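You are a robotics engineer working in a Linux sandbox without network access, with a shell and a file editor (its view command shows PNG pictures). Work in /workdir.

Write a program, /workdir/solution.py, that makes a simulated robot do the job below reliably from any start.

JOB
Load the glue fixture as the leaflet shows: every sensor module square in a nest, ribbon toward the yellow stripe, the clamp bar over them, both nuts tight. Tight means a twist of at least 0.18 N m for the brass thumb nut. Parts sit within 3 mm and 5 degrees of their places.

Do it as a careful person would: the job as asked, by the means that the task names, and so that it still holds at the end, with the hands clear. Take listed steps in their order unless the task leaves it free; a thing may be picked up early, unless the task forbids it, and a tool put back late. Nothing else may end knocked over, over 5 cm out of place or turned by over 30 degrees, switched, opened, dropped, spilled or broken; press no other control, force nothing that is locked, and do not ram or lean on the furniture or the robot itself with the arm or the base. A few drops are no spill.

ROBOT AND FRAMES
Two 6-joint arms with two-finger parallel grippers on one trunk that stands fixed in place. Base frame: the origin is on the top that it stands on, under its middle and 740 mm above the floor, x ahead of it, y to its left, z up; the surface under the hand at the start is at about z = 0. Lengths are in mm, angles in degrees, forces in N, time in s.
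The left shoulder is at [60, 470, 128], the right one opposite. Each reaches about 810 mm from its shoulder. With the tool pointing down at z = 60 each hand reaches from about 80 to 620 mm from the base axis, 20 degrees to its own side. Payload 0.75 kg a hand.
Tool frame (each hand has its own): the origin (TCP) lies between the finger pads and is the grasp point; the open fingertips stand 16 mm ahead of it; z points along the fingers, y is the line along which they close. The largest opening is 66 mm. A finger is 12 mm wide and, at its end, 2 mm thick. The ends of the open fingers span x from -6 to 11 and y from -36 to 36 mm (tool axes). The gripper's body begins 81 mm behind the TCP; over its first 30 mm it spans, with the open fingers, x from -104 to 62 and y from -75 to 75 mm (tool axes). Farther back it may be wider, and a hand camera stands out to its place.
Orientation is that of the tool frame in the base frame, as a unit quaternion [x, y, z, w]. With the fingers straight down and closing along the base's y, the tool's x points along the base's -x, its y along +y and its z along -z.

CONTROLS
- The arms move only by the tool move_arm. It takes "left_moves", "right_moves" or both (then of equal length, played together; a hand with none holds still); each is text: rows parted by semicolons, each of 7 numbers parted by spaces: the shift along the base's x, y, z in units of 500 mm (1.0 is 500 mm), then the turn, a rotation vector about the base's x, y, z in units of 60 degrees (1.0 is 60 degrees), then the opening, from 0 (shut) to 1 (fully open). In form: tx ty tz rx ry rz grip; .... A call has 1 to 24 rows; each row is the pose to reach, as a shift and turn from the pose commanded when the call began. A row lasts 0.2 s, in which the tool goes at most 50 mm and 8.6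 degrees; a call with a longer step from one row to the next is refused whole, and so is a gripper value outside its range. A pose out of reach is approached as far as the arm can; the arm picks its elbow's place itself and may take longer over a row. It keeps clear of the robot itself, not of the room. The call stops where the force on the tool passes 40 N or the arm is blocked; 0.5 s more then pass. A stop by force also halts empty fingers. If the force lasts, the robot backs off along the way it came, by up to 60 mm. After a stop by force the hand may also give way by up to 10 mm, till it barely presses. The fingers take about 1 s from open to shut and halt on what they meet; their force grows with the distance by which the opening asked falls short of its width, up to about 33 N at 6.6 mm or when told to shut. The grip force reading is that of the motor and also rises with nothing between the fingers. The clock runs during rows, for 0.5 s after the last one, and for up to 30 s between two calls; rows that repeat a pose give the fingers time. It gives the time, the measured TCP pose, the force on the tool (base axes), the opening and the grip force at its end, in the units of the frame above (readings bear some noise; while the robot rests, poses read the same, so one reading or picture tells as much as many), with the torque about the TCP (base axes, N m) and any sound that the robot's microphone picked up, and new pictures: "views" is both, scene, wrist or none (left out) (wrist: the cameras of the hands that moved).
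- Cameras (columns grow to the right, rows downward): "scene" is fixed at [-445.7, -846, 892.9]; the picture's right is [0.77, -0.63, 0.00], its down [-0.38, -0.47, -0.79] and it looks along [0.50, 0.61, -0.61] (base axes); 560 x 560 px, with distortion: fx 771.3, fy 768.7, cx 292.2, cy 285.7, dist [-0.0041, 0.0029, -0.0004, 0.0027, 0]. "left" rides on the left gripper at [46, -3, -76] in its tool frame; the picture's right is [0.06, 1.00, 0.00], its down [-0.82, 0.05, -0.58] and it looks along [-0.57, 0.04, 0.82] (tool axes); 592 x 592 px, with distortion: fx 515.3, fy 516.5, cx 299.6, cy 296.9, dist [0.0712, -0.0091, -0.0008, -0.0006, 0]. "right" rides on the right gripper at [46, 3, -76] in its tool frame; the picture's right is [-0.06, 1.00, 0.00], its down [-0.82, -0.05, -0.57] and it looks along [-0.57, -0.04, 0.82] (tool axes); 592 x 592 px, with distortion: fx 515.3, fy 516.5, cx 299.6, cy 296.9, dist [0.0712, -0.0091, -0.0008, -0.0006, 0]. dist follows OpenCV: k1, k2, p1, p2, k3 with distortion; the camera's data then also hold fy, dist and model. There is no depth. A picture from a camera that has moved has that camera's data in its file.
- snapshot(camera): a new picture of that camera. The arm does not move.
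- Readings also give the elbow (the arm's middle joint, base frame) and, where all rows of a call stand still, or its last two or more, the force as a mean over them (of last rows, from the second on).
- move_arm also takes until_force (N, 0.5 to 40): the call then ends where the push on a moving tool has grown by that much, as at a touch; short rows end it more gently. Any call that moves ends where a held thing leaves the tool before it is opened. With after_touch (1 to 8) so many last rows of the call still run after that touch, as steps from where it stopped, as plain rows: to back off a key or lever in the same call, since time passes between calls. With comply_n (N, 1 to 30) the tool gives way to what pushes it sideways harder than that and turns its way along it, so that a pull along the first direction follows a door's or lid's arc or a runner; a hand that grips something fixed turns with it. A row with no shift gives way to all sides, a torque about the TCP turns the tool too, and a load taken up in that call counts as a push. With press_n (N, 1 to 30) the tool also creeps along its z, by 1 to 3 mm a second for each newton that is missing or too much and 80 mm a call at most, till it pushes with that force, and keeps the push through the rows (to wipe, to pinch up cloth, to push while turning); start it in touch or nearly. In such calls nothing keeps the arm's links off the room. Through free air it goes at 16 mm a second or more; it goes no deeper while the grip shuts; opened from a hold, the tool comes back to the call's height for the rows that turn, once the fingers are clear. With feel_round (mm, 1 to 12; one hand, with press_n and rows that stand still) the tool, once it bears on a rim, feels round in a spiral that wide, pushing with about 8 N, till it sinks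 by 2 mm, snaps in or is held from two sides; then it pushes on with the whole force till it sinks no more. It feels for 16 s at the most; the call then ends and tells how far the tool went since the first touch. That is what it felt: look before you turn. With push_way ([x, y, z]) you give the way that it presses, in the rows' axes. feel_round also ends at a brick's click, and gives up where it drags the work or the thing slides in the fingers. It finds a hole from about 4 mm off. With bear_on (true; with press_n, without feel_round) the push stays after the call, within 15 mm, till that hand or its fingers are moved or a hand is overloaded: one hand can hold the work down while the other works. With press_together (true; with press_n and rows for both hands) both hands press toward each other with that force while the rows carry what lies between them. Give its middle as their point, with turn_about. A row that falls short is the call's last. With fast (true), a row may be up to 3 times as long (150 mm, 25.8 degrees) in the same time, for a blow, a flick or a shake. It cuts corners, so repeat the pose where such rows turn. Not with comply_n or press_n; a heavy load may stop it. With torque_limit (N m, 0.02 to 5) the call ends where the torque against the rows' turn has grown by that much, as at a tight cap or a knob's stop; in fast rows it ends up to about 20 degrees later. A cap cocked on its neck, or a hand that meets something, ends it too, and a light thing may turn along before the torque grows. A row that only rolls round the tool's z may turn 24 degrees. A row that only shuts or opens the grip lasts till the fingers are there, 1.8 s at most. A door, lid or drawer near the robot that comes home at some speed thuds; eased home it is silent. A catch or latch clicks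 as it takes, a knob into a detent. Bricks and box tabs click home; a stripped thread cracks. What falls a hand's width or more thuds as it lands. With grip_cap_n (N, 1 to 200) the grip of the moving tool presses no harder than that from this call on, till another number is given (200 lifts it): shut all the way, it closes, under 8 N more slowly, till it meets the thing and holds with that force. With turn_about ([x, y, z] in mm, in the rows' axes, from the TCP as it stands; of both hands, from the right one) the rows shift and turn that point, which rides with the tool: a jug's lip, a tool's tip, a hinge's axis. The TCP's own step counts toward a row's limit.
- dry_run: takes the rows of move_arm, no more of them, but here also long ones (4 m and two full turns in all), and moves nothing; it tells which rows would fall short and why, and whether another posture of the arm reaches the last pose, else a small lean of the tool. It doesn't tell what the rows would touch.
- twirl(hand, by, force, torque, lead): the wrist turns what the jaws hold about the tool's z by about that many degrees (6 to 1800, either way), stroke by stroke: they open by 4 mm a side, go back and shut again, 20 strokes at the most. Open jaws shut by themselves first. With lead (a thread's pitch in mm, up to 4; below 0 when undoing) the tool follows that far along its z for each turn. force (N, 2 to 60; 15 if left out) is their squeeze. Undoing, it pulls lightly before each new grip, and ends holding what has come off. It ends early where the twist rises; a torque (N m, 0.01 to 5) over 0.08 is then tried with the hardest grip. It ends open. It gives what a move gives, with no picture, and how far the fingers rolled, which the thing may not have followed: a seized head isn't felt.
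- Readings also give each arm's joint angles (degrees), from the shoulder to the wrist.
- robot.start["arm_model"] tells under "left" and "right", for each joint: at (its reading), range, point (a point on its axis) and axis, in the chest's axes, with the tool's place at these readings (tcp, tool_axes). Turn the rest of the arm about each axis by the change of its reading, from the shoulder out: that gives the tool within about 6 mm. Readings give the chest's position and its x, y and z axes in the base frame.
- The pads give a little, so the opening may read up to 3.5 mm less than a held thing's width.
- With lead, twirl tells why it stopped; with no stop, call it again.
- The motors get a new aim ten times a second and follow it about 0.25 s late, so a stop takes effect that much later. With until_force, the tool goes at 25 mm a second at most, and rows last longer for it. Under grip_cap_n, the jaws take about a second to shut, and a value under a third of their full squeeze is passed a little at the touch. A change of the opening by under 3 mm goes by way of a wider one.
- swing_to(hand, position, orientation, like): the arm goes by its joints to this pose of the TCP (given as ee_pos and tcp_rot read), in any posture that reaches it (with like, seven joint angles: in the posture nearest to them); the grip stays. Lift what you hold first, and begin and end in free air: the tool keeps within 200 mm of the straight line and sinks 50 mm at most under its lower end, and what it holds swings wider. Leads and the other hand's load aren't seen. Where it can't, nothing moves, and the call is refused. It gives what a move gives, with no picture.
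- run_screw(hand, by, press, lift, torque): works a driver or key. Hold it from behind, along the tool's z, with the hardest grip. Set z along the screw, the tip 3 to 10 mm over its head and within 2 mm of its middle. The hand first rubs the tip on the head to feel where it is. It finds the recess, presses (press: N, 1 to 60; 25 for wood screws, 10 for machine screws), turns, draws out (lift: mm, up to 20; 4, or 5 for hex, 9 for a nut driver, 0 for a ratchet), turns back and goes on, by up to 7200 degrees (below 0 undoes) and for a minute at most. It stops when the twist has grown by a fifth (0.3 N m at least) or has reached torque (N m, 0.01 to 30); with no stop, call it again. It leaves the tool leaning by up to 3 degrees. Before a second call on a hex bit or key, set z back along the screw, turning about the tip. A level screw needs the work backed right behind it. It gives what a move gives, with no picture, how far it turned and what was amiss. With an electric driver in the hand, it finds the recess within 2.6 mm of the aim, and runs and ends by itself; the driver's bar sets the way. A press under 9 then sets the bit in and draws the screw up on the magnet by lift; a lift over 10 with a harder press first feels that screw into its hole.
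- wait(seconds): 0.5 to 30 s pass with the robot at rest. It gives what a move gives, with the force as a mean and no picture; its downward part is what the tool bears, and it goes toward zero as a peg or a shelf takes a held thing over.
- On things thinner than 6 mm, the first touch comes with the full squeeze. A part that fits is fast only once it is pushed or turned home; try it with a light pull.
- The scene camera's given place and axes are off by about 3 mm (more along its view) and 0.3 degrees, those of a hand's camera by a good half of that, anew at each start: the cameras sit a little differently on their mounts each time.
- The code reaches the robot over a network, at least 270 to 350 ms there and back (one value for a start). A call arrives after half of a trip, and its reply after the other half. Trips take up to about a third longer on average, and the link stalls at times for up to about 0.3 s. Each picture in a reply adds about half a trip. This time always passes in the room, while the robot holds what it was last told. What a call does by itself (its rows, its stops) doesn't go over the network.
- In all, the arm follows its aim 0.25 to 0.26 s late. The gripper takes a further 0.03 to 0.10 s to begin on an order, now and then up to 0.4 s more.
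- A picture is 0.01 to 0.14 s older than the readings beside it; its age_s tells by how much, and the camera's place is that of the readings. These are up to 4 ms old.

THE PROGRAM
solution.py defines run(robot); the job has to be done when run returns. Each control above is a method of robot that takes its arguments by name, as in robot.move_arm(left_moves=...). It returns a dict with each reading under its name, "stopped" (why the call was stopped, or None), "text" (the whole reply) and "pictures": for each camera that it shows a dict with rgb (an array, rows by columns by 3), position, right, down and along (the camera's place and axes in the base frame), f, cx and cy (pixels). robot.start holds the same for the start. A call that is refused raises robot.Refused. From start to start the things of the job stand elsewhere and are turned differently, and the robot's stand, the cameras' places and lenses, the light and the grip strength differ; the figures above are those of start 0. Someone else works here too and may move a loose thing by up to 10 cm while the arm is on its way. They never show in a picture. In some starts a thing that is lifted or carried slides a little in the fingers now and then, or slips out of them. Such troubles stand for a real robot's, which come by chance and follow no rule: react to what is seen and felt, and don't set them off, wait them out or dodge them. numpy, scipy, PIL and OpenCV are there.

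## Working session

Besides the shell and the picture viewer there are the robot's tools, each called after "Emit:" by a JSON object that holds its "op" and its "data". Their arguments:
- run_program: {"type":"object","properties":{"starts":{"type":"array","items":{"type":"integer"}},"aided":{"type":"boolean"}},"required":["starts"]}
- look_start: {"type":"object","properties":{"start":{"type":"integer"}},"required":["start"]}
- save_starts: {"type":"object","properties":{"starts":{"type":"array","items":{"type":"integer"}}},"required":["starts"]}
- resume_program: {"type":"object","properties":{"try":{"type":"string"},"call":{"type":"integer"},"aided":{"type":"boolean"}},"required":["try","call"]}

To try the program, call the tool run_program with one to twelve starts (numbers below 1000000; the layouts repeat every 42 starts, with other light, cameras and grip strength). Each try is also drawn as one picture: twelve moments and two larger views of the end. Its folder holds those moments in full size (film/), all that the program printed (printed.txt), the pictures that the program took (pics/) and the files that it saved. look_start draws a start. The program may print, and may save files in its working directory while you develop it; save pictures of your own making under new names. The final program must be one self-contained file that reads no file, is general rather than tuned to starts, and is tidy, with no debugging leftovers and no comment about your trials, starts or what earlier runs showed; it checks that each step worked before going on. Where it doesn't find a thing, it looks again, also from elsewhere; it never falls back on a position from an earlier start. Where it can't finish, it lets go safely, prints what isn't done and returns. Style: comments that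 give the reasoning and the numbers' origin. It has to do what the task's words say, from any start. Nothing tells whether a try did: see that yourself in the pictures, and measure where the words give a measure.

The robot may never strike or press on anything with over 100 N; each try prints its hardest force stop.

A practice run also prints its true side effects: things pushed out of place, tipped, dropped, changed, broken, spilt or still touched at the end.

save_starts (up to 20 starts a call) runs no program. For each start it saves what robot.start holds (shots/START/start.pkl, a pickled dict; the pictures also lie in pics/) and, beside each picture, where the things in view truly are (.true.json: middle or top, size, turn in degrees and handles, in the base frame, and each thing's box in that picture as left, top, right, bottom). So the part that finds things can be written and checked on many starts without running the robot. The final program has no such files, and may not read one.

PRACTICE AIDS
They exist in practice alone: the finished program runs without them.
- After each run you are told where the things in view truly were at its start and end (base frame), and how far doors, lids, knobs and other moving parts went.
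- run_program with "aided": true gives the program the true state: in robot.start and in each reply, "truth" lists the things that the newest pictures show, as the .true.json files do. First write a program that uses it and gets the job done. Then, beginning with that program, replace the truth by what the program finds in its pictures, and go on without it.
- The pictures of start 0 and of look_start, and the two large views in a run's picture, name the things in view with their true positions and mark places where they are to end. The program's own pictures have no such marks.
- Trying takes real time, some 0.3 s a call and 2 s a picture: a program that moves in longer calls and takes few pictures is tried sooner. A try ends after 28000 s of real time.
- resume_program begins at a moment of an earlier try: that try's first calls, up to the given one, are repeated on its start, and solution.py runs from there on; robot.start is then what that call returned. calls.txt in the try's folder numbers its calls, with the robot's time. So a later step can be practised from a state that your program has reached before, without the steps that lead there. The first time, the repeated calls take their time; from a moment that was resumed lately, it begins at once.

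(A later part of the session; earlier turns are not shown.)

```bash
cd /workdir && cat src/70_handling.py src/80_job.py
```

```text
# ---------------------------------------------------------------- handling parts


def around_shoulder(arm, bearing, radius, height, roll, lean):
    """Joint angles for a tool pose in the arm's own polar terms; a bearing of 90 points to the other arm."""
    T = flat(SHOULDER[0], SHOULDER[1] * arm.side, 0, -arm.side * bearing) @ pose((radius, 0, height), (0, -lean, 0))
    return inverse(arm.side, T @ DOWN @ flat(0, 0, 0, -arm.side * roll))


def misfit(kind, T, goal):
    """How far a part at pose T is off its goal: sideways at its worst end, and in height at its highest end."""
    away = inv(goal) @ T
    ends = np.array({MODULE: box(-17, 17, -11, 11, 0, 0), BAR: [(0, y, 0) for y in STUD_YS], NUT: [(0, 0, 0)]}[kind])
    shifts = apply(away, ends) - ends
    return np.hypot(*shifts[:, :2].T).max(), shifts[:, 2].max()


class Worker:
    """The skills: going, looking, picking up and putting down. One arm works while the other is parked."""

    def __init__(self, robot):
        self.robot = robot
        self.arms = [Arm(robot, name) for name in ("left", "right")]
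        self.scene = Scene(self.arms)
        self.planner = Planner(self.scene)

    def rise(self, arm, height=CARRY):
        if tips_of(arm.tool)[2] < height - 8:
            arm.move(raised(arm.tool, height), pace=0.5)

    def park(self, arm):
        q = around_shoulder(arm, 0, 280, 300, -60, 10)
        if np.abs(q - arm.joints).max() > 12:
            self.rise(arm)
            arm.follow(self.planner.route(arm, forward(arm.side, q)))

    def travel(self, arm, T):
        self.park(self.arms[1 - self.arms.index(arm)])
        self.rise(arm)
        arm.follow(self.planner.route(arm, T))

    def look(self, arm):
        """Takes a picture, and measures by it how the load sits in the fingers and where the hand is."""
        view = arm.look()
        if arm.load and arm.width < 12:
            raise Trouble(f"the {arm.load.kind.name} has left the fingers")
        view.load_seen = arm.load is not None and self.measure_load(view)
        view.located = self.scene.locate_hand(view)
        return view

    def measure_load(self, view):
        load, arm = view.arm.load, view.arm
        # The pads fix the part across them; it may slide along them and swing about the line between them.
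        axes = np.abs(load.T[:3, :3].T)
        spread = np.r_[axes @ (5, 0.7, 3), axes @ (1.5, 8, 1.5)]
        for rough, swings in ((1.5, [0]), (5, [0, 10, -10])):
            guesses = [arm.tool @ pose((0, 0, 12), (0, swing, 0)) @ pose((0, 0, -12)) @ load.T for swing in swings]
            seen = self.scene.measure(view, load.kind, guesses, spread, [load], rough)
            if seen.share > (0.8 if load.kind is NUT else 0.5):
                load.T = arm.mount @ seen.T
                return True
        return False

    def sight(self, arm, part):
        """Measures a part anew from close by. If it is no longer as planned for, it is sought and the plan dropped."""
        view = self.look(arm)
        seen = self.scene.fit_part(view, part.kind, part.T, [part])
        if seen is None:
            self.scene.things.remove(part)
            self.scene.lost.append(part.place)
            self.scene.detect(view, part.kind)
            raise Trouble(f"the {part.kind.name} is not where it was")
        away = inv(part.T) @ seen.T
        part.T, part.count = seen.T if self.scene.on_fixture(seen.place) else level(seen.T), seen.count
        if norm(away[:2, 3]) > 25 or abs(yaw_of(away)) > 15:
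            raise Trouble(f"the {part.kind.name} lies otherwise than it seemed")

    def approach(self, arm, part, grasp):
        """Brings the open fingers down on either side of a part, measuring it twice on the way."""
        def over():
            """The grip's pose, but with the tips just over the part's top."""
            return raised(part.T @ grasp.T, part.place[2] + part.kind.high[2] + 4)

        arm.opening = FULL_OPENING
        self.travel(arm, raised(part.T @ grasp.T, CARRY + part.place[2]))
        self.sight(arm, part)
        strain, arm.opening = self.planner.access(arm, part, part.T, grasp)
        if not np.isfinite(strain):
            arm.opening = FULL_OPENING
            raise Trouble(f"there is no room to grip the {part.kind.name} that way")
        arm.move(moved(over(), z=5), pace=0.6)
        self.sight(arm, part)
        arm.move(over(), pace=2 * SLOW)
        arm.settle(part.T @ grasp.T)

    def grip(self, arm, kind, width, force=200):
        arm.set_opening(0, force)
        # The pads give, so the opening reads up to 3.5 mm less than the width.
        if not width - 4 < arm.width < width + 1.5:
            raise Trouble(f"the fingers did not shut on the {kind.name} as they should")

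    def take(self, arm, part, grasp):
        self.grip(arm, part.kind, grasp.width)
        self.scene.things.remove(part)
        held = inv(arm.tool) @ part.T
        held[1, 3] = 0  # the fingers have centred it
        arm.load = Thing(part.kind, held)

    def pick(self, arm, part, grasp):
        self.approach(arm, part, grasp)
        self.take(arm, part, grasp)
        arm.move(moved(arm.tool, z=12), pace=0.3)
        if not self.look(arm).load_seen:
            raise Trouble(f"the {part.kind.name} does not sit in the fingers as it should")

    def release(self, arm):
        """Opens by a few mm a side, the push taken away first. Returns the part as it is believed to lie."""
        part = Thing(arm.load.kind, arm.tool @ arm.load.T)
        arm.relax()
        arm.load = None
        arm.set_opening(arm.width + 12)
        self.scene.things.append(part)
        return part

    def let_go(self, arm):
        part = self.release(arm)
        arm.move(raised(arm.tool, part.place[2] + part.kind.high[2] + 6), pace=0.4)
        return part

    def set_down(self, arm, T):
        """Puts the load on the table at pose T."""
        self.travel(arm, raised(T @ inv(arm.load.T)))
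        self.look(arm)
        arm.move(moved(T @ inv(arm.load.T), z=14), pace=0.6)
        self.look(arm)
        tool = T @ inv(arm.load.T)
        arm.move(moved(tool, z=5), pace=SLOW)
        for depth in range(0, 15, 3):  # the table has it when the hand stops following
            arm.move(moved(tool, z=-depth), touching=True, pace=SLOW)
            if arm.tool[2, 3] - tool[2, 3] + depth > 2.5:
                break
        part = self.let_go(arm)
        part.T = level(part.T)
        self.sight(arm, part)

    def put_aside(self, arm):
        """Sets the load down on the nearest free spot that this grip reaches with ease."""
        here, balls = arm.tool[:2, 3], hand_balls(arm.width + 12)
        places = sorted(((x, y) for x in range(90, 500, 40) for y in range(-400, 401, 40)), key=lambda p: norm(p - here))
        best = (np.inf, None)
        for cost, T in self.planner.free_spots(arm.load, places[:90]):
            cost += norm(T[:2, 3] - here) / 40
            if cost < best[0]:
                tool = T @ inv(arm.load.T)
                best = min(best, (cost + self.planner.strain(arm, [tool, raised(tool)], balls), T), key=lambda b: b[0])
        if best[1] is None:
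            raise Trouble(f"there is no free spot for the {arm.load.kind.name}")
        self.set_down(arm, best[1])

    def off_slot(self, arm, slot):
        """Looks, and tells how far the load is off a pose in the fixture's frame: sideways and in height."""
        view = self.look(arm)
        if not view.load_seen or not view.located:
            raise Trouble(f"the {'fixture' if view.load_seen else arm.load.kind.name} does not show as it should")
        return misfit(arm.load.kind, arm.tool @ arm.load.T, self.scene.fixture.T @ slot)

    def tool_for(self, arm, slot, height=0.0):
        return self.scene.fixture.T @ moved(slot, z=height) @ inv(arm.load.T)

    def align(self, arm, slot, height, within):
        """Holds the load this high over its slot, correcting by the camera till it is `within` so many mm of it."""
        arm.move(self.tool_for(arm, slot, height + 9), pace=0.5)
        self.off_slot(arm, slot)
        arm.move(self.tool_for(arm, slot, height + 4), pace=SLOW)
        for _ in range(4):
            arm.settle(self.tool_for(arm, slot, height))
            sideways, above = self.off_slot(arm, slot)
            if sideways < within:
                break
        return above

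    def lower(self, arm, slot, above, home):
        """Lowers the load, pressing no more than 7 mm of the arm's give (some 10 N), and tells whether it got home."""
        stuck = 0
        while stuck < 4:
            step = min(above - home + 4, 7) - (arm.tool[2, 3] - arm.aim[2, 3])
            if step > 0.5:
                arm.move(moved(arm.aim, z=-step), touching=True, pace=SLOW)
            before, above = above, self.off_slot(arm, slot)[1]
            if above < home and before < home + 4:
                return True
            if above > before - 1.5:  # it rests on an edge, and the camera tells which way it has to slide
                stuck += 1
                arm.nudge(self.tool_for(arm, slot), touching=True)
        return False

    def insert(self, arm, slot, entry, within):
        """Lowers the load into a slot that begins to guide it at the height `entry`."""
        self.travel(arm, raised(self.tool_for(arm, slot, entry + 22)))
        self.off_slot(arm, slot)
        for _ in range(4):
            if self.lower(arm, slot, self.align(arm, slot, entry + 2.5, within), 2.2):
                return
            arm.move(self.tool_for(arm, slot, entry + 22), pace=0.3)
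        raise Trouble(f"the {arm.load.kind.name} does not go in")

    def takes_thread(self, arm):
        """Turns the nut in the fingers with a light push and tries it with a light pull, which lifts a loose one."""
        arm.move(moved(arm.aim, z=-4), touching=True, pace=SLOW)
        turn = self.planner.stroke(arm)[1] - arm.twist
        arm.roll(turn, 10, torque_limit=0.15)
        arm.relax()
        height = arm.tool[2, 3]
        arm.move(moved(arm.tool, z=7), touching=True, pace=SLOW)
        return arm.tool[2, 3] < height + 3

    def start_nut(self, arm, slot):
        """Sets the nut on its stud, whose tip enters 2 mm before the thread begins, and turns it till it holds."""
        entry = STUD_TOP - slot[2, 3]
        for _ in range(4):
            self.travel(arm, raised(self.tool_for(arm, slot, entry + 22)))
            self.off_slot(arm, slot)
            above = self.align(arm, slot, entry + 2.5, 0.5)
            arm.move(moved(arm.aim, z=entry - 2 - above), touching=True, pace=SLOW)
            if self.takes_thread(arm):
                return self.release(arm)
        raise Trouble("the thumb nut does not take the thread")

    def run_down(self, arm, slot):
        """Runs a started nut down its 6 turns in strokes of the wrist, and tightens it.

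        The robot's own twirl lets so soft an arm sink and wander, so the hand is centred anew for each stroke. A light
        grip slips before the quick strokes could overtighten; the last twist is slow, and well over the 0.18 N m asked.
        """
        (low, high), seated = self.planner.stroke(arm), False
        stud = (self.scene.fixture.T @ slot)[:3, 3]
        for _ in range(int(7 * 360 / (high - low)) + 6):
            arm.roll(low - arm.twist)
            # With the tips 5 mm over the bar, the pads span the nut's disc all the way down.
            miss = stud + (0, 0, 5) - apply(arm.tool, (0, 0, TIP_Z))
            if abs(miss[2]) > 2:
                arm.move(moved(arm.tool, z=miss[2]), pace=SLOW)
            if abs(miss[2]) > 2 or norm(miss[:2]) > 1:
                arm.nudge(moved(arm.tool, *(stud - apply(arm.tool, (0, 0, TIP_Z)))[:2]))
            self.grip(arm, NUT, NUT_WIDTH, 200 if seated else 12)
            stopped = arm.roll(55, 2.5, torque_limit=0.3) if seated else arm.roll(high - low, torque_limit=0.1)
            arm.relax()
            arm.set_opening(NUT_WIDTH + 12)
            if seated and stopped:
                return
            seated = stopped
        raise Trouble("the thumb nut does not come tight")


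# ---------------------------------------------------------------- the job
# Where the parts belong, in the fixture's frame, in the leaflet's order.
SLOTS = {MODULE: [flat(0, y, NEST_FLOOR) for y in NEST_YS], BAR: [flat(0, 0, COLLAR_TOP)],
         NUT: [flat(0, y, COLLAR_TOP + BAR_THICK) for y in STUD_YS]}
# Bearings and radii from which a hand looks straight down on its half of the bench, high over the leaflet.
SWEEPS = [((80, 300), (45, 330), (10, 300), (-25, 250)), ((100, 230), (62, 380), (60, 210), (27, 380), (10, 210), (-45, 230))]


class Job(Worker):
    def sweep(self, places):
        views = []
        for arm in self.arms:
            arm.opening = FULL_OPENING
            for bearing, radius in places:
                arm.follow([around_shoulder(arm, bearing, radius, 400, -165, 36)])
                views.append(arm.look())
            self.park(arm)
        return views

    def survey(self):
        scene, views = self.scene, []
        for arm in self.arms:
            arm.follow([around_shoulder(arm, arm.joints[0], 360, 310, -arm.joints[5], 0)])
        for places in SWEEPS:
            if scene.fixture is None:
                views += self.sweep(places)
                scene.find_fixture(views)
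        if scene.fixture is None:
            raise Trouble("the fixture is nowhere to be seen")
        scene.find_bystanders(views)
        # Two sights with the wrist turned either way tell its offsets from those of the arm.
        for arm in self.arms:
            for roll in (-150, 0):
                self.travel(arm, self.planner.viewpoint(arm, scene.fixture.place, 330, roll)[1])
                views.append(arm.look())
                scene.find_fixture(views[-1:])
        scene.find_bystanders(views)
        for kind in SLOTS:
            for view in views:
                scene.detect(view, kind)

    def look_at(self, point, distance):
        """A view of a point from above by the hand that gets there most easily, or None."""
        options = [(*self.planner.viewpoint(arm, point, distance, 0), arm) for arm in self.arms]
        cost, T, arm = min(options, key=lambda option: option[0])
        if np.isfinite(cost):
            arm.opening = FULL_OPENING
            self.travel(arm, T)
            return self.look(arm)

    def search(self, kind):
        """Looks for missing parts: from above where they were last known to be, and then over the whole bench."""
        scene = self.scene
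        while scene.lost:
            point = scene.lost.pop() * (1, 1, 0)
            view = len(scene.all(kind)) < len(SLOTS[kind]) and self.look_at(point, 330)
            if view:
                scene.detect(view, kind)
        for places in SWEEPS:
            if not scene.loose(kind):
                for arm in self.arms:
                    self.park(arm)
                for view in self.sweep(places):
                    scene.detect(view, kind)
        if not scene.loose(kind):
            raise Trouble(f"a {kind.name} is nowhere to be seen")

    def open_slots(self, kind):
        F = self.scene.fixture.T
        return [slot for slot in SLOTS[kind] if not any(thing.placed for thing in self.scene.at(kind, F @ slot))]

    def choose(self, kind):
        """The next part and its slot. Parts keep their order from left to right, which makes the shortest ways."""
        slots, F = self.open_slots(kind), self.scene.fixture.T
        parts = sorted(self.scene.loose(kind), key=lambda part: -part.count)[:len(slots)]
        for part in parts:
            if kind is NUT and self.scene.on_stud(part.T):
                return part, min(slots, key=lambda slot: norm((F @ slot)[:3, 3] - part.place))
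        parts.sort(key=lambda part: -part.place[1])
        slots.sort(key=lambda slot: -(F @ slot)[1, 3])
        # A part that lies askew on the fixture is in the way of the others.
        return max(zip(parts, slots), key=lambda pair: (self.scene.on_fixture(pair[0].place), -abs(pair[0].place[1])))

    def advance(self, kind):
        """Brings one part to its slot, or to a spot on the way there."""
        part, slot = self.choose(kind)
        goal = self.scene.fixture.T @ slot
        cost, arm, grasp, target = self.planner.transfer(part, goal)
        if not np.isfinite(cost):
            raise Trouble(f"no hand can bring the {kind.name}")
        if kind is NUT and self.scene.on_stud(part.T):
            self.approach(arm, part, grasp)
            self.take(arm, part, grasp)
            if not self.takes_thread(arm):
                raise Trouble("the thumb nut lay loose on its stud")
            return self.tighten(arm, self.release(arm), slot, part.T @ grasp.T)
        self.pick(arm, part, grasp)
        if kind is NUT:  # it is round, so the hand may arrive turned any way
            alike = [other for other in GRASPS[NUT] if other.lean == grasp.lean]
            turn = min(alike, key=lambda other: self.planner.access(arm, part, target, other)).T @ inv(grasp.T)
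        else:
            turn = np.eye(4)
        if target is not goal:
            self.set_down(arm, target @ turn)
        elif kind is NUT:
            self.tighten(arm, self.start_nut(arm, slot @ turn), slot, goal @ turn @ grasp.T)
        else:
            self.insert(arm, slot, *{MODULE: (RIM_TOP - NEST_FLOOR, 1.0), BAR: (STUD_TOP - COLLAR_TOP, 0.6)}[kind])
            self.verify(self.let_go(arm), slot, self.look(arm))

    def tighten(self, arm, nut, slot, tool):
        self.run_down(arm, slot)
        self.travel(arm, raised(tool))
        self.verify(nut, slot, self.look(arm))

    def verify(self, part, slot, view):
        goal = self.scene.fixture.T @ slot
        seen = self.scene.measure(view, part.kind, [goal], (5, 5, 5, 8, 8, 8), [part], 2)
        sideways, above = misfit(part.kind, view.camera @ seen.T, goal)
        part.T = view.camera @ seen.T
        part.placed = view.located and convincing(part.kind, seen) and sideways < 2.5 and above < 2
        if not part.placed:
            raise Trouble(f"the {part.kind.name} is not seated")

    def recover(self):
        """Gets both hands empty and up after a step has failed."""
        for arm in self.arms:
            if arm.load:
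                arm.hold()  # fingers that have lost their load take a moment to shut
            if arm.load and arm.width < 12:
                self.scene.lost.append(tips_of(arm.tool))
                arm.load = None
            if arm.load:
                self.put_aside(arm)
            elif arm.opening == 0:
                arm.set_opening(arm.width + 12)
            self.rise(arm)

    def complete(self, kind):
        """Fills the slots of one kind. Setting down on the way and every mishap cost a round each."""
        for _ in range(3 * len(SLOTS[kind]) + 8):
            try:
                self.recover()
                if not self.open_slots(kind):
                    return
                self.search(kind)
                self.advance(kind)
            except Trouble as trouble:
                print("Trying anew:", trouble)
        raise Trouble(f"a {kind.name} is not in its place")
```

```bash
cd /workdir && cat devwrap.py mk.sh show.sh res.py resume_state.py lib.py; ls runs | tail -20
```

```text
# ======== development only
import pickle, time, traceback
np.set_printoptions(precision=1, suppress=True, linewidth=200)
DEV = dict(truth=[], n=0, t=0, views=[], F=None, log=open('dev.txt', 'w'))
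def say(*a): print('[%d %.0fs]' % (DEV['n'], DEV['t']), *a, file=DEV['log'], flush=True)
def six(T): return np.r_[T[:3, 3], turn_of(T)]
class Spy:
    def __init__(s, robot): s.robot, s.start = robot, robot.start
    def __getattr__(s, name):
        f = getattr(s.robot, name)
        def call(**k):
            DEV['n'] += 1
            r = f(**k)
            DEV['t'] = r.get('time_s', DEV['t'])
            if r.get('pictures'): DEV['truth'] = r.get('truth', []); DEV['pic'] = r['pictures']
            DEV['r'] = r
            if name == 'move_arm':
                h = 'left' if 'left_moves' in k else 'right'
                DEV.setdefault('calls', []).append((DEV['n'], h, np.array([x.split() for x in k[h + '_moves'].split(';')], float), r['time_s'], r[h + '_joint angles'], r[h + '_ee_pos'], r['stopped'], r[h + '_wrist_force']))
            if r.get('stopped'): say(name, 'stopped:', r.get('stopped'))
            return r
        return call
def true_near(kind, p):
    names = {MODULE: ('sensor module', 13.5, 0), BAR: ('clamp bar', 4, 90), NUT: ('brass thumb nut', 7.5, 0)}
    n, h, dy = names[kind]
    c = [(norm(np.array(t['centre']) - p), t) for t in DEV['truth'] if t['name'] == n]
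    if not c or DEV['F'] is None: return ''
    t = min(c, key=lambda x: x[0])[1]
    return 'true %s yaw %d tilt %d' % (np.array(t['centre']) - (*DEV['F'], h), wrap(t['yaw'] + dy), t['tilt'])
def wrap_method(cls, name, after=None, before=None):
    f = getattr(cls, name)
    def g(s, *a, **k):
        if before: before(s, *a, **k)
        r = f(s, *a, **k)
        if after: after(s, r, *a, **k)
        return r
    setattr(cls, name, g)
def _measure(s, r, view, kind, guesses, spread, leave_out=(), rough=6.0):
    if not DEV.get('loud') or r.count < 12 or (DEV.get('detecting') and r.share < .6): return
    T = view.camera @ r.T
    if kind is FIXTURE:
        if r.count > 30: say('      fixture %.2f/%d' % (r.share, r.count), six(inv(guesses[0]) @ T))
    else: say('      %s %.2f/%d moved' % (kind.name, r.share, r.count), six(inv(guesses[0]) @ T), 'at', six(inv(s.fixture.T) @ T), true_near(kind, T[:3, 3]))
wrap_method(Scene, 'measure', _measure)
wrap_method(Scene, 'detect', lambda *a, **k: DEV.update(detecting=0), lambda *a, **k: DEV.update(detecting=1))
def _look(s, r):
    job = DEV['job']
    DEV['views'].append(dict(n=DEV['n'], hand=s.name, pic={k: v for k, v in DEV['pic'][s.name].items()}, mount=s.mount, read=s.read, bench=s.bench, width=s.width,
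        offsets=s.offsets, load=s.load and (s.load.kind.name, s.load.T), things=[(t.kind.name, t.T, t.placed) for t in job.scene.things], truth=DEV['truth']))
wrap_method(Arm, 'look', _look)
wrap_method(Arm, 'settle', lambda s, r, T: say('    settled', difference(T, s.tool)))
wrap_method(Arm, 'move', lambda s, r, T, **k: (k.get('touching') or k.get('pace',1)<.2) and say('    pushed' if k.get('touching') else '    slow', difference(T, s.tool)))
wrap_method(Arm, 'nudge', None, lambda s, T, touching=False: say('    nudge from', difference(T, s.tool)))
wrap_method(Arm, 'set_opening', lambda s, r, o, *f: say('    opening', round(o), '->', s.width))
wrap_method(Worker, 'off_slot', lambda s, r, arm, slot: say('    off_slot', np.array(r), 'rel', six(inv(s.scene.fixture.T @ slot) @ arm.tool @ arm.load.T), 'tips', apply(inv(arm.load.T), (TIP_X, 0, TIP_Z))))
wrap_method(Worker, 'pick', None, lambda s, arm, part, g: say('PICK', arm.name, part.kind.name, six(part.T), 'lean', g.lean, 'width', g.width))
wrap_method(Worker, 'set_down', None, lambda s, arm, T: say('SET DOWN', six(T)))
wrap_method(Worker, 'insert', None, lambda s, arm, slot, *a: say('INSERT', six(slot), 'q', arm.joints))
wrap_method(Worker, 'start_nut', None, lambda s, arm, slot, *a: say('SCREW', six(slot)))
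wrap_method(Worker, 'takes_thread', lambda s, r, arm: say('  THREAD', r, tipsF(arm)))
wrap_method(Job, 'search', None, lambda s, kind: (s.scene.lost or not s.scene.loose(kind)) and say('SEARCH', s.scene.lost))
wrap_method(Worker, 'put_aside', None, lambda s, arm: say('PUT ASIDE'))
def tipsF(arm): return apply(inv(DEV['job'].scene.fixture.T) @ arm.tool, (0, 0, TIP_Z))
def _roll(s, r, angle, step=20, **k):
    m = np.array(DEV['r'][s.name + '_moment'])
    say('    roll %d' % angle, k.get('torque_limit', ''), r, 'twist %.1f' % s.twist, 'M %.2f' % (m @ s.tool[:3, 2]), 'tips', tipsF(s), 'tilt %.1f' % tilt_of(s.tool @ DOWN), 'w', s.width, 'lag', turn_of(inv(forward(s.side, s.read)) @ s.facing), 'F', DEV['r'][s.name + '_wrist_force'])
wrap_method(Arm, 'roll', _roll)
_print = print
def print(*a, **k):
    if 'file' not in k: say('TROUBLE', *a)
    _print(*a, **k)
def _survey(s, r):
    DEV['loud'] = True
    for t in s.scene.things[1:]: say('  ', t.kind.name, six(t.T), t.count)
    say('offsets', s.arms[0].offsets, s.arms[1].offsets)
wrap_method(Job, 'survey', _survey)
def state_of(job):
    return dict(n=DEV['n'], F=DEV['F'], things=[(t.kind.name, t.T, t.count, t.placed) for t in job.scene.things], cov=job.scene.calibration.covariance,
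                arms=[dict({k: getattr(a, k) for k in ('facing', 'offsets', 'lead', 'push', 'opening', 'bench', 'mount')}, load=a.load and (a.load.kind.name, a.load.T)) for a in job.arms])
def checkpoint(job, *a): DEV.setdefault('states', {})[DEV['n']] = state_of(job)
wrap_method(Job, 'advance', None, checkpoint)
wrap_method(Worker, 'start_nut', None, checkpoint)
RESUME = None
def restore(robot):
    K = {k.name: k for k in (FIXTURE, MODULE, BAR, NUT, TRAY, LEAFLET, STAND)}
    st = RESUME; DEV['n'] = st['n']; DEV['F'] = st['F']; DEV['loud'] = True
    robot.start = dict(robot.wait(seconds=0.5)); robot.start['pictures'] = {h: robot.snapshot(camera=h)['pictures'][h] for h in ('left', 'right')}
    if st['F'] is None: DEV['F'] = None
    job = DEV['job'] = Job(robot); S = job.scene; S.things = []
    for n, T, c, p in st['things']:
        S.things.append(Thing(K[n], T, c)); S.things[-1].placed = p
    S.fixture = S.all(FIXTURE)[0]; S.calibration = Calibration(job.arms, S.fixture); S.calibration.covariance = st['cov']
    for a, d in zip(job.arms, st['arms']):
        a.__dict__.update(d); a.load = d['load'] and Thing(K[d['load'][0]], d['load'][1])
    return job
def dev_main(robot):
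    if RESUME: job = restore(robot)
    else:
        job = DEV['job'] = Job(robot)
        job.survey()
    for kind in SLOTS: job.complete(kind)
    for arm in job.arms: job.park(arm)
def run(robot):
    m = [t['centre'] for t in robot.start.get('truth', []) if t['name'] == 'sensor module' and t['centre'][2] > 25]
    if m: DEV['F'] = round((m[0][0] - 10) / 50) * 50 + 10, round((m[0][1] + 30) / 50) * 50
    try: dev_main(Spy(robot))
    except Exception: say(traceback.format_exc()); print(traceback.format_exc()[-600:])
    for v in DEV['views']: v['pic']['rgb'] = cv2.imencode('.png', np.asarray(v['pic']['rgb']))[1]
    pickle.dump(dict(views=DEV['views'], states=DEV.get('states'), calls=DEV.get('calls'), start={k: v for k, v in robot.start.items() if k != 'pictures'}), open('log.pkl', 'wb'))
#!/bin/bash
cd /workdir; cat src/[1-8]*.py devwrap.py "$@" > solution.py; python -c "import ast;ast.parse(open('solution.py').read())"; python -m pyflakes solution.py 2>/dev/null | head
#!/bin/bash
# show.sh RUN FROM TO [exclude-regex]: log lines between two call numbers
awk -v a=$2 -v b=$3 '{n=substr($1,2)+0} n>=a && n<=b' runs/$1/dev.txt | grep -v "${4:-XXXX}" | sed -E 's/ +/ /g; s/\[ /[/g; s/ \]/]/g; s/sensor module/mod/; s/thumb nut/nut/; s/clamp bar/bar/; s/; the commanded pose is now the measured one//' | cut -c1-${W:-150}
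import sys,pickle,base64,glob
D=pickle.load(open(glob.glob(f'/workdir/runs/{sys.argv[1]}/log.pkl')[0],'rb'))
if len(sys.argv)<3: print(list(D['states'])); sys.exit()
open('/workdir/resume_state.py','w').write('\nimport base64\nRESUME = pickle.loads(base64.b64decode(%r))\n'%base64.b64encode(pickle.dumps(D['states'][int(sys.argv[2])])))

import base64
RESUME = pickle.loads(base64.b64decode(b'gASVaRUAAAAAAAB9lCiMAW6US7mMAUaUTQQBSzKGlIwGdGhpbmdzlF2UKCiMDXJvYm90J3Mgc3RhbmSUjBZudW1weS5fY29yZS5tdWx0aWFycmF5lIwMX3JlY29uc3RydWN0lJOUjAVudW1weZSMB25kYXJyYXmUk5RLAIWUQwFilIeUUpQoSwFLBEsEhpRoCowFZHR5cGWUk5SMAmY4lImIh5RSlChLA4wBPJROTk5K/////0r/////SwB0lGKJQ4AAAAAAAADwPwAAAAAAAAAAAAAAAAAAAAAAAAAAAAAAAAAAAAAAAAAAAAAAAAAA8D8AAAAAAAAAAAAAAAAAAAAAAAAAAAAAAAAAAAAAAAAAAAAAAAAAAPA/AAAAAAAAAAAAAAAAAAAAAAAAAAAAAAAAAAAAAAAAAAAAAAAAAADwP5R0lGJLAIl0lCiMB2ZpeHR1cmWUaAloDEsAhZRoDoeUUpQoSwFLBEsEhpRoFolDgEkkCET5/+8/uakGE6XCZD8AAAAAAAAAANeP0ezssG9AuakGE6XCZL9JJAhE+f/vPwAAAAAAAACAG5I0QgFWR0AAAAAAAAAAgAAAAAAAAAAAAAAAAAAA8D8AAAAAAAAAAAAAAAAAAAAAAAAAAAAAAAAAAAAAAAAAAAAAAAAAAPA/lHSUYksAiXSUKIwHbGVhZmxldJRoCWgMSwCFlGgOh5RSlChLAUsESwSGlGgWiUOAZwW/eAL77z8n3PfJWN6hvwAAAAAAAAAAAAAAAAAgfkAn3PfJWN6hP2cFv3gC++8/AAAAAAAAAAAAAAAAAABNQAAAAAAAAAAAAAAAAAAAAAAAAAAAAADwPwAAAAAAAAAAAAAAAAAAAAAAAAAAAAAAAAAAAAAAAAAAAAAAAAAA8D+UdJRiSwCJdJQojAR0cmF5lGgJaAxLAIWUaA6HlFKUKEsBSwRLBIaUaBaJQ4AAAAAAAADwPwAAAAAAAAAAAAAAAAAAAAAAAAAAACBwQAAAAAAAAAAAAAAAAAAA8D8AAAAAAAAAAAAAAAAAAHVAAAAAAAAAAAAAAAAAAAAAAAAAAAAAAPA/AAAAAAAAAAAAAAAAAAAAAAAAAAAAAAAAAAAAAAAAAAAAAAAAAADwP5R0lGJLAIl0lCiMCWNsYW1wIGJhcpRoCWgMSwCFlGgOh5RSlChLAUsESwSGlGgWiUOA9aGsgTQt6T9W7jfMdLzjv1CY6LIaRpm/EDmSBDgYYUBgelEJYr3jPxJd0aGUL+k/ADxWw8LRbb9+6Cx5CxdxwBbPYlHeMJY/3/nkp+ZQib8Pp8w8c/3vP4BI1/EmpARAAAAAAAAAAAAAAAAAAAAAAAAAAAAAAAAAAAAAAAAA8D+UdJRiTZQBiXSUKIwJdGh1bWIgbnV0lGgJaAxLAIWUaA6HlFKUKEsBSwRLBIaUaBaJQ4DFgn3vvv/vP8NzDMfF4gw/s4ieScohgL+OeubcXLd2QGaXjJ79Agw/RgQz+jj/7z+p0CuW1TaMP+5aNfx8sFjAYhVC1MshgD+LYIe01DaMv3SfsOn3/u8/AO7Ju4sZCUAAAAAAAAAAAAAAAAAAAAAAAAAAAAAAAAAAAAAAAADwP5R0lGJLHol0lChoPGgJaAxLAIWUaA6HlFKUKEsBSwRLBIaUaBaJQ4BlzIVcvf/vP3XyQTmFSBA/FTXb+2tTgL8+mxaevpZ4QM1jzswFOg8/D679uAv/7z8yKTlB8kGPP8BdRDY8l2jA6KsGmm5TgD/eTzHj8EGPv/KzgxXJ/u8/AFoUyNkeBEAAAAAAAAAAAAAAAAAAAAAAAAAAAAAAAAAAAAAAAADwP5R0lGJLIIl0lChoPGgJaAxLAIWUaA6HlFKUKEsBSwRLBIaUaBaJQ4AVkSxjne7lP0Uo9CdqPqI/tJac2SpG5z+K7gh60r5xQABjLCzHdpY/x5ZYHjLq7z9brx3V+Myxv3ClVAU8QxtA0oQqGJtK579Rn2KX50iwPzaZQmBE2eU/QEn6JjD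qI0AAAAAAAAAAAAAAAAAAAAAAAAAAAAAAAAAAAAAAAADwP5R0lGJLFol0lCiMDXNlbnNvciBtb2R1bGWUaAloDEsAhZRoDoeUUpQoSwFLBEsEhpRoFolDgGHP85La/+8/NFLP3Dr1Rb9GLykQ8VB4v+mE+LnVum9AywNXsO7jQT/D9CAwNv7vP3tKsXBYY5W/FAQFTNuBO8BuI0BIQl54PyGTtullYpU/IR+XiRH+7z8cvHRSQ3cwQAAAAAAAAAAAAAAAAAAAAAAAAAAAAAAAAAAAAAAAAPA/lHSUYksAaAeMBnNjYWxhcpSTlGgTjAJiMZSJiIeUUpQoSwOMAXyUTk5OSv////9K/////0sAdJRiQwEBlIaUUpR0lChoUmgJaAxLAIWUaA6HlFKUKEsBSwRLBIaUaBaJQ4CEDXkvtv/vPxivQ7jOyHc/gSinJzfOeD/XkzzQIsRvQDnNzFo9oXe/pvJIZ7T/7z84fa2HiIR5v80gzvhwhjVAJF+SVOvzeL/X/JlBq195P0hcItiw/+8/qVSffXamMEAAAAAAAAAAAAAAAAAAAAAAAAAAAAAAAAAAAAAAAADwP5R0lGJLAGhidJQoaFJoCWgMSwCFlGgOh5RSlChLAUsESwSGlGgWiUOAMR+9KRH/7z/oqSeB4DuDP2MgoHmrMYg/0D/2PZzEb0AvrZlM/eiCv4bpRzzr/u8/ddw9YAJgi7+a9EpVvvZRQFObLyOrcoi/gwOYrgUmiz+F8aBJsv7vP+UssDPbujBAAAAAAAAAAAAAAAAAAAAAAAAAAAAAAAAAAAAAAAAA8D+UdJRiSwBoYnSUKGhSaAloDEsAhZRoDoeUUpQoSwFLBEsEhpRoFolDgBWJ+OFY/+8/QwWfemIOaT+EoKZlfRWJP4gfvR5IrG9APDVbLgppZ7+PtCnQ3f7vPwbO4tryx5C/9FxBrTiiXkBieRpv4S6Jv4NAWFNuvpA/raujDEn+7z+gO27Od78wQAAAAAAAAAAAAAAAAAAAAAAAAAAAAAAAAAAAAAAAAPA/lHSUYksAaGJ0lGWMA2NvdpRoCWgMSwCFlGgOh5RSlChLAUsPSw+GlGgWiUIIBwAA2odMgzk0nj91hxGZxFmFv/rYoeR53I8/x3eIG0fqZr/ruzngsbR1v1Y25spvcpk/wH8mjw+nlD9jzWeHiO+Xv0hN9nASOaU/42Q0LLYcdb+RmY0vjkSVvwLYUCcxMZo/ZV6Gq4g0yr+w9KEQ6a2iv3XkDq4d9HW/yogRmcRZhb9E8R6+MJ2fP0SC9+09KKe/zzTcKxlIJT/MzqgsiqKTPxxlaxVxCZG/1ybI2NyBkr8PE0xcZSSGv1WgWsDUoJM/m7OgblCLbD9mr4+jfed8vyQ3S2CBno2/1q9UB+wjwT8cL2meXgm8v/68T1xq3He/Atuh5Hncjz9EgvftPSinv2VnKNHnXLE/goC876FLDj+wjaYbpredv9o78iU6ZJk/5AiwETi/mz9d6oPcbJGQP6mSGK2+X52/bqteRHpbdb/s+aEky6CFPwhKa05aKZY/IMsc9zW1yb+f5VmV8//EP9fr7dYd9YE/b3eIG0fqZr8fNtwrGUglP5F4vO+hSw4/BmK22fZWej89AqW0efMxP3TrqehOKnC/7K3UHvWmKD8HBG2omp8yv2VmdAJEgkA/YZzlX9hQGT9eip4nUQYov1IXs+7xZDq/8szuL4dSZL8XKNyYzWRFvz2+sB4DZEE/QL054LG0db/OzqgsiqKTP7WNphumt52/0gGltHnzMT+MkqAvJI6RP6IJ5kmVroG/h6IMhjmhg78fgQ8j5cF4v++dae1Q8oU/bpG72P34Xz9nykQkICdwv/ueQ/hTl4C/eK102Fr2sT/xT5vFqXSuv2Aaec2YTma/Hzjmym9ymT+8ZGsVcQmRv0U78iU6ZJk/ceup6E4qcL8xCeZJla6Bv4sUmRPvu6o/iWVdDNuTjT99FBdR91t+v2wFYLt36Yo/zh/hGd75ZD+S9wSGwoFzv5Ne8uJg54W/BuIz0sFQw7/Jvh8JB6+OPzwM4k18Hpg/vH8mjw+nlD90JsjY3IGSv0oIsBE4v5s/J6vUHvWmKD8jogyGOaGDv29jXQzbk40/ch7AO9jmlj/diWzwzzuEvwSozyGD1JE/4xUKpNkVhL+amDkvwSCHvzBNL1KV/J4/7jyrFAZLx7+0yJBECL2bP/272bmB63a/jcxnh4jvl7+kFExcZSSGv5Trg9xskZA/SgBtqJqfMr+sgg8j5cF4vxoKF1H3W36/6ohs8M87hL/s72vuZoCkPybHmNOhGbK/BHIV10vXdz9P4S5Ez92hP06CHgCm+Ji/SlCrk5QQwT+IADb8RyjBP32Ck+JBJZA/ikz2cBI5pT+9oVr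A1KCTP9GUGK2+X52/FWN0AkSCQD9Pn2ntUPKFPzb8X7t36Yo/LafPIYPUkT8mx5jToRmyv/JpWBOGHcA/c4Jqz0ZKhL8zVpaqUh+wvxHB+MrE8aU/Pj4BG3dDzr8bXdcuPmzOv8fVuM58opy/R2M0LLYcdb+csqBuUItsP62qXkR6W3W/y5/lX9hQGT99kLvY/fhfP2Uk4Rne+WQ/bRUKpNkVhL+6cBXXS9d3P1KBas9GSoS/lH7SdREAij95/DQw0c5+Pw4SXl4bNJW/tcNvsBwaqj8N73mny8k0v8sk5OM1338/upiNL45Elb8eso+jfed8vwL8oSTLoIU/soOeJ1EGKL+7y0QkICdwv1buBIbCgXO/pJc5L8Egh7884S5Ez92hPyNWlqpSH7C/ev00MNHOfj9eyW4WsAKiP6ePQp4pAJu/ogTzkPdcwD97LQIQvyq7P2pp5TEFQ5A/HNZQJzExmj/dNUtggZ6NvwtJa05aKZY/jhuz7vFkOr9knkP4U5eAv0Nk8uJg54W/FEwvUpX8nj/cgB4ApviYv8q/+MrE8aU/FhJeXhs0lb+HjkKeKQCbv6xfcvpZEbM/Gh+AxHwNz7/NEp3jXkWKv5nhPwOztqK/XF6Gq4g0yr9Ir1QH7CPBP0XKHPc1tcm/8cruL4dSZL/prHTYWvaxP4XgM9LBUMO/7jyrFAZLx7/0UKuTlBDBP2s/ARt3Q86/C8VvsBwaqj9OBfOQ91zAP6sggMR8Dc+/LV9yNNQ/+z/vhG8vLYKTvxzxCrzmrao/2vKhEOmtor+rL2meXgm8vw3mWZXz/8Q/GCLcmM1kRb95UJvFqXSuv97OHwkHr44/zMqQRAi9mz9XADb8RyjBP8Nc1y4+bM6/M8Z5p8vJNL9CLQIQvyq7P0cYneNeRYq/f5xvLy2Ck7/TgFkssyLmPy51Hy1IH6o/Qd0Orh30db8Qvk9catx3v6zs7dYd9YE/qL+wHgNkQT9CG3nNmE5mvwUO4k18Hpg/wLfZuYHrdr+ygJPiQSWQP5nSuM58opy/FCTk4zXffz/qZ+UxBUOQPxzhPwOztqK/HusKvOatqj/zch8tSB+qP1DvJH50+50/lHSUYowEYXJtc5RdlCh9lCiMB29mZnNldHOUaAloDEsAhZRoDoeUUpQoSwFLBoWUaBaJQzCA2tME8qLQP+0ikvf/D9w/Cn6OaGMv4b8mbCLrIQjqP5dLLYNL3vU/0j4Oj0HO37+UdJRijARsZWFklGgJaAxLAIWUaA6HlFKUKEsBSwaFlGgWiUMwAFg8kU+pvb9mZmZmZmbmvwBxLE47cNG/SEJihwp3sr97FK5H4Xq0v7gehetRuL4/lHSUYowEcHVzaJRoCWgMSwCFlGgOh5RSlChLAUsGhZRoFolDMAAAAAAAAAAAAAAAAAAAAIAAAAAAAAAAAAAAAAAAAACAAAAAAAAAAIAAAAAAAAAAAJR0lGKMB29wZW5pbmeUR0BAjMzMzMzNjAViZW5jaJRoCWgMSwCFlGgOh5RSlChLAUsDhZRoE4wCZjSUiYiHlFKUKEsDaBdOTk5K/////0r/////SwB0lGKJQwy7ceRCckELQ6al+0KUdJRijAVtb3VudJRoCWgMSwCFlGgOh5RSlChLAUsESwSGlGgWiUOAyxekrytesD/hOdI/5Crqv6VU2WIVTuK/C2IoI4d9R0Bvs/tcNe/vPzo1qeOWBqo/Obpk9L3noz+Eq2kTWlwFwO7Bz2IiPGa/X2fKU9dY4r+ICk3eyDfqPzmlItpZVFPAAAAAAAAAAAAAAAAAAAAAAAAAAAAAAAAAAAAAAAAA8D+UdJRijAtnaXZlbl9tb3VudJRoCWgMSwCFlGgOh5RSlChLAUsESwSGlGgWiUOAdhEXsIKzrj93orvo+B/qvxxKEa8qYeK/hN+6Vz46R0BXtUOdQfHvP9iFmcz+3Kg/+lVi7AQEoj8AhBgTLzEFwJKEtl5pXUu/MShup/tp4r9o/P8lyivqP84d4HjLRFPAAAAAAAAAAAAAAAAAAAAAAAAAAAAAAAAAAAAAAAAA8D+UdJRijARsb2FklE51fZQoaINoCWgMSwCFlGgOh5RSlChLAUsGhZRoFolDMIYUpE4Z8fA/ST3cyeU45b8zTQGHxn/pP0W9nkf7bgLALev1aK4b6T/35ylZlZ7LP5R0lGJoimgJaAxLAIWUaA6HlFKUKEsBSwaFlGgWiUMwCtejcD0Kxz9mZmZmZmbmv2ZmZmZmZtY/uB6F61G4vr97FK5H4Xq0v7gehetRuL4/lHSUYmiRaAloDEsAhZRoDoeUUpQoSwFLBoWUaBaJQzAAAAAAAAAAAAAAAAAAAACAAAAAAAAAAAAAAAAAAAAAgAAAAAAAAACAAAAAAAAAAACUdJR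iaJhHQEBmZmZmZmZomWgJaAxLAIWUaA6HlFKUKEsBSwOFlGigiUMMrOXHQnZWAkNL7exClHSUYmikaAloDEsAhZRoDoeUUpQoSwFLBEsEhpRoFolDgCA/kGthLbC/Mn0j/eEh6r/Y3BSHnFviv57BYRJvhkZAJmu3Wprv7z+i6yWFPMKpv3u5hXMYnqO/p8/xjkIUBkCFv8KzkONjP3PmYyUKZuK/6b/fVYku6j9e2RI/BHxSwAAAAAAAAAAAAAAAAAAAAAAAAAAAAAAAAAAAAAAAAPA/lHSUYmiraAloDEsAhZRoDoeUUpQoSwFLBEsEhpRoFolDgOS2enUZxa+/7IZbQhsn6r+0LFlyMFXiv6AkzOa9LEdAew8Fezbw7z8AJWitjdqpvzUnVlpId6K/AD3TKrNNC0APTWibIe5BP4cEelt6XuK/A6aMMt8z6j86cvXf1BJTwAAAAAAAAAAAAAAAAAAAAAAAAAAAAAAAAAAAAAAAAPA/lHSUYmiyTnVldS4='))
import glob,pickle,json,sys,time
for _f in sorted(glob.glob('/workdir/src/[1-8]*.py')): exec(compile(open(_f).read(),_f,'exec'))
from montage import mont
from dev import start,truth,zoom
np.set_printoptions(precision=2,suppress=True,linewidth=160)
def draw(pic,things,k=2,crop=None,others=(),img=None):
    im=cv2.resize(pic.rgb[...,::-1],None,fx=k,fy=k,interpolation=cv2.INTER_CUBIC) if img is None else img
    for n,(sh,T) in enumerate(things):
        l=Outline(pic,sh,T,[t for j,t in enumerate(things) if j!=n]+list(others),spacing=2.5)
        if not len(l): continue
        o,w=l.search(pic,2)
        for p,oo,ww in zip(l.pixels,o,w):
            c=(0,255,0) if ww>.25 and abs(oo)<1.5 else (0,0,255)
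            cv2.circle(im,(int((p[0]+.5)*k*16-8),int((p[1]+.5)*k*16-8)),14,c,-1,cv2.LINE_AA,4)
    if crop is not None:
        x,y,r=crop; im=cv2.getRectSubPix(im,(int(2*r*k),int(2*r*k)),(x*k,y*k))
    return im
def load(run): return pickle.load(open(glob.glob(f'/workdir/runs/{run}*/log.pkl')[0],'rb'))
def six(T): return np.r_[T[:3,3],turn_of(T)]
def read(r,h):
    T=np.eye(4); T[:3,:3]=Rotation.from_quat(r[h+'_tcp_rot']).as_matrix(); T[:3,3]=r[h+'_ee_pos']; return T
def calibrate(make,d,free,views,rounds=(8,6,4,3,3,2),sd=3.0,spread=(30,30,30,10,10,10)):
    """views: dicts with pic,T,others,(arg). make(d,arg)->Shape"""
    d=dict(d); d0=dict(d)
    for reach in rounds:
        H=np.eye(len(free))/sd**2; g=np.array([(d0[k]-d[k])/sd**2 for k in free]); tot=0; cache={}
        for v in views:
            arg=v.get('arg')
            if arg not in cache:
                pieces=make(d,arg); sh=Shape(pieces)
                C=sh.corners; dC=[(np.vstack([p for _,p in make({**d,k:d[k]+.01},arg)])-C)/.01 for k in free]
                own=np.concatenate([[k]*len(p) for k,(_,p) in enumerate(pieces)])
                cache[arg]=sh,C,np.array(dC),own
            sh,C,dC,own=cache[arg]; pic=v['pic']; sp=v.get('spread',spread)
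            f=fit(pic,sh,v['T'],v.get('others',()),prior=v.get('prior'),spread=sp,reaches=(reach,reach)); T=v['T']=f.T; v['share']=f.share
            l=Outline(pic,sh,T,v.get('others',()))
            if len(l)<12: continue
            o,w=l.search(pic,reach); w=w/(1+(o/max(.5*reach,1))**2)**2/1.5**2
            e=sh.edges; a,b=e[:,:3],e[:,3:6]; ab=b-a
            s=np.clip(((l.points[:,None]-a)*ab).sum(2)/(ab**2).sum(1),0,1)
            dist=np.linalg.norm(a+s[...,None]*ab-l.points[:,None],axis=2)+1e3*(e[:,14][None]!=l.piece[:,None])
            ie=dist.argmin(1); s=s[np.arange(len(ie)),ie]
            ia=(np.linalg.norm(a[ie][:,None]-C,axis=2)+1e3*(own[None]!=l.piece[:,None])).argmin(1)
            ib=(np.linalg.norm(b[ie][:,None]-C,axis=2)+1e3*(own[None]!=l.piece[:,None])).argmin(1)
            ac=lambda U,P:(pic.project(apply(U,P))*l.normal).sum(1)
            now=ac(T,l.points)
            Jp=np.stack([ac(T@pose(x[:3],x[3:]),l.points)-now for x in .01*np.eye(6)],1)/.01
            Jd=np.stack([ac(T,l.points+.01*(c[ia]*(1-s[:,None])+c[ib]*s[:,None]))-now for c in dC],1)/.01
            pull=np.diag(1/np.square(np.array(sp,float))); aw=six(inv(v['prior'])@T) if v.get('prior') is not None else np.zeros(6)
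            A=Jp.T@(Jp*w[:,None])+pull; B=Jp.T@(Jd*w[:,None]); Ai=np.linalg.inv(A)
            H+=Jd.T@(Jd*w[:,None])-B.T@Ai@B; g+=Jd.T@(w*o)-B.T@Ai@(Jp.T@(w*o)-pull@aw)
        st=np.linalg.solve(H,g)
        for k,x in zip(free,st): d[k]+=x
        print('reach',reach,'share',np.mean([v['share'] for v in views]).round(3),'step',np.abs(st).max().round(2))
    print(', '.join('%s=%.2f(%.2f)'%(k,d[k],s) for k,s in zip(free,np.sqrt(np.diag(np.linalg.inv(H))))))
    return d
class FakeArm:
    def __init__(s,v):
        s.name=v['hand']; s.side=1 if s.name=='left' else -1; s.mount=v['mount']; s.given_mount=v['given']; s.offsets=np.zeros(6); s.width=v['width']; s.bench=np.array(COLOURS['table'],float)
def views_of(path):
    D=pickle.load(open(path,'rb')); arms={}; V=[]
    for v in D['views']:
        a=arms.setdefault(v['hand'],FakeArm(v)); a.width=v['width']; a.read=v['read']; V.append(View(a,v['pic']))
    return D,arms,V
PAL=np.array([(255,255,255),(128,0,128),(0,220,255),(255,80,0),(0,110,0)],np.float32)
def kinds_img(k): return np.clip(k@PAL,0,255).astype(np.uint8)
def tpose(t):
    n=t['name']; c=np.array(t['centre'],float)
    if n=='sensor module': return MODULE,flat(c[0],c[1],c[2]-13.5,t['yaw'])
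    if n=='clamp bar': return BAR,flat(c[0],c[1],c[2]-4,t['yaw']+90)
    if n=='brass thumb nut': return NUT,flat(c[0],c[1],c[2]-7.5,0)
    if n=='leaflet': return LEAFLET,flat(c[0],c[1],0,t['yaw']+90)@flat(-96.5,0)
    return TRAY,flat(c[0],c[1],0,t['yaw']+90)
KINDS={k.name:k for k in (FIXTURE,MODULE,BAR,NUT,TRAY,LEAFLET,STAND)}
_L={}
def log(run):
    if run not in _L: _L[run]=pickle.load(open(glob.glob(f'/workdir/runs/{run}/log.pkl')[0],'rb'))
    return _L[run]
def moment(run,n):
    """view and scene as they were at call n"""
    v=[v for v in log(run)['views'] if v['n']<=n][-1]; a=FakeArm({'given':None,**v}); a.offsets=v['offsets']
    pic=dict(v['pic']); pic['rgb']=cv2.imdecode(pic['rgb'],1)
    a.read=v['read'] if 'read' in v else inverse(a.side,Picture(pic).pose@inv(v['given']))
    a.tool=forward(a.side,a.read+a.offsets); a.joints=a.read+a.offsets; a.bench=v.get('bench',a.bench)
    a.load=v['load'] and Thing(KINDS[v['load'][0]],v['load'][1])
    S=Scene([a,FakeArm({'given':None,**v})]); S.things=[]
    for k,T,p in v['things']: S.things.append(Thing(KINDS[k],T)); S.things[-1].placed=p
    S.fixture=(S.all(FIXTURE)+[None])[0]; V=View(a,pic); V.truth=v['truth']; V.n=v['n']
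    return V,S
def bright(im,g=.6): return (255*(im/255.)**g).astype(np.uint8)
def overlay(V,S,thing,T,k=1.5,leave=None):
    pic=V.hues() if thing.kind in (NUT,BAR) else V
    im=bright(cv2.resize(V.rgb[...,::-1],None,fx=k,fy=k,interpolation=cv2.INTER_CUBIC))
    return draw(pic,[(thing.kind.shape,T)],k=k,others=S.behind(V,leave or [thing]),img=im)
009_start3
009_start33
009_start36
009_start37
009_start8
010_start0
010_start13
010_start5
011_start0
012_start0
013_start0
014_start0
015_start0
015_start13
015_start5
016_start1
016_start22
016_start30
016_start9
017_start1
```

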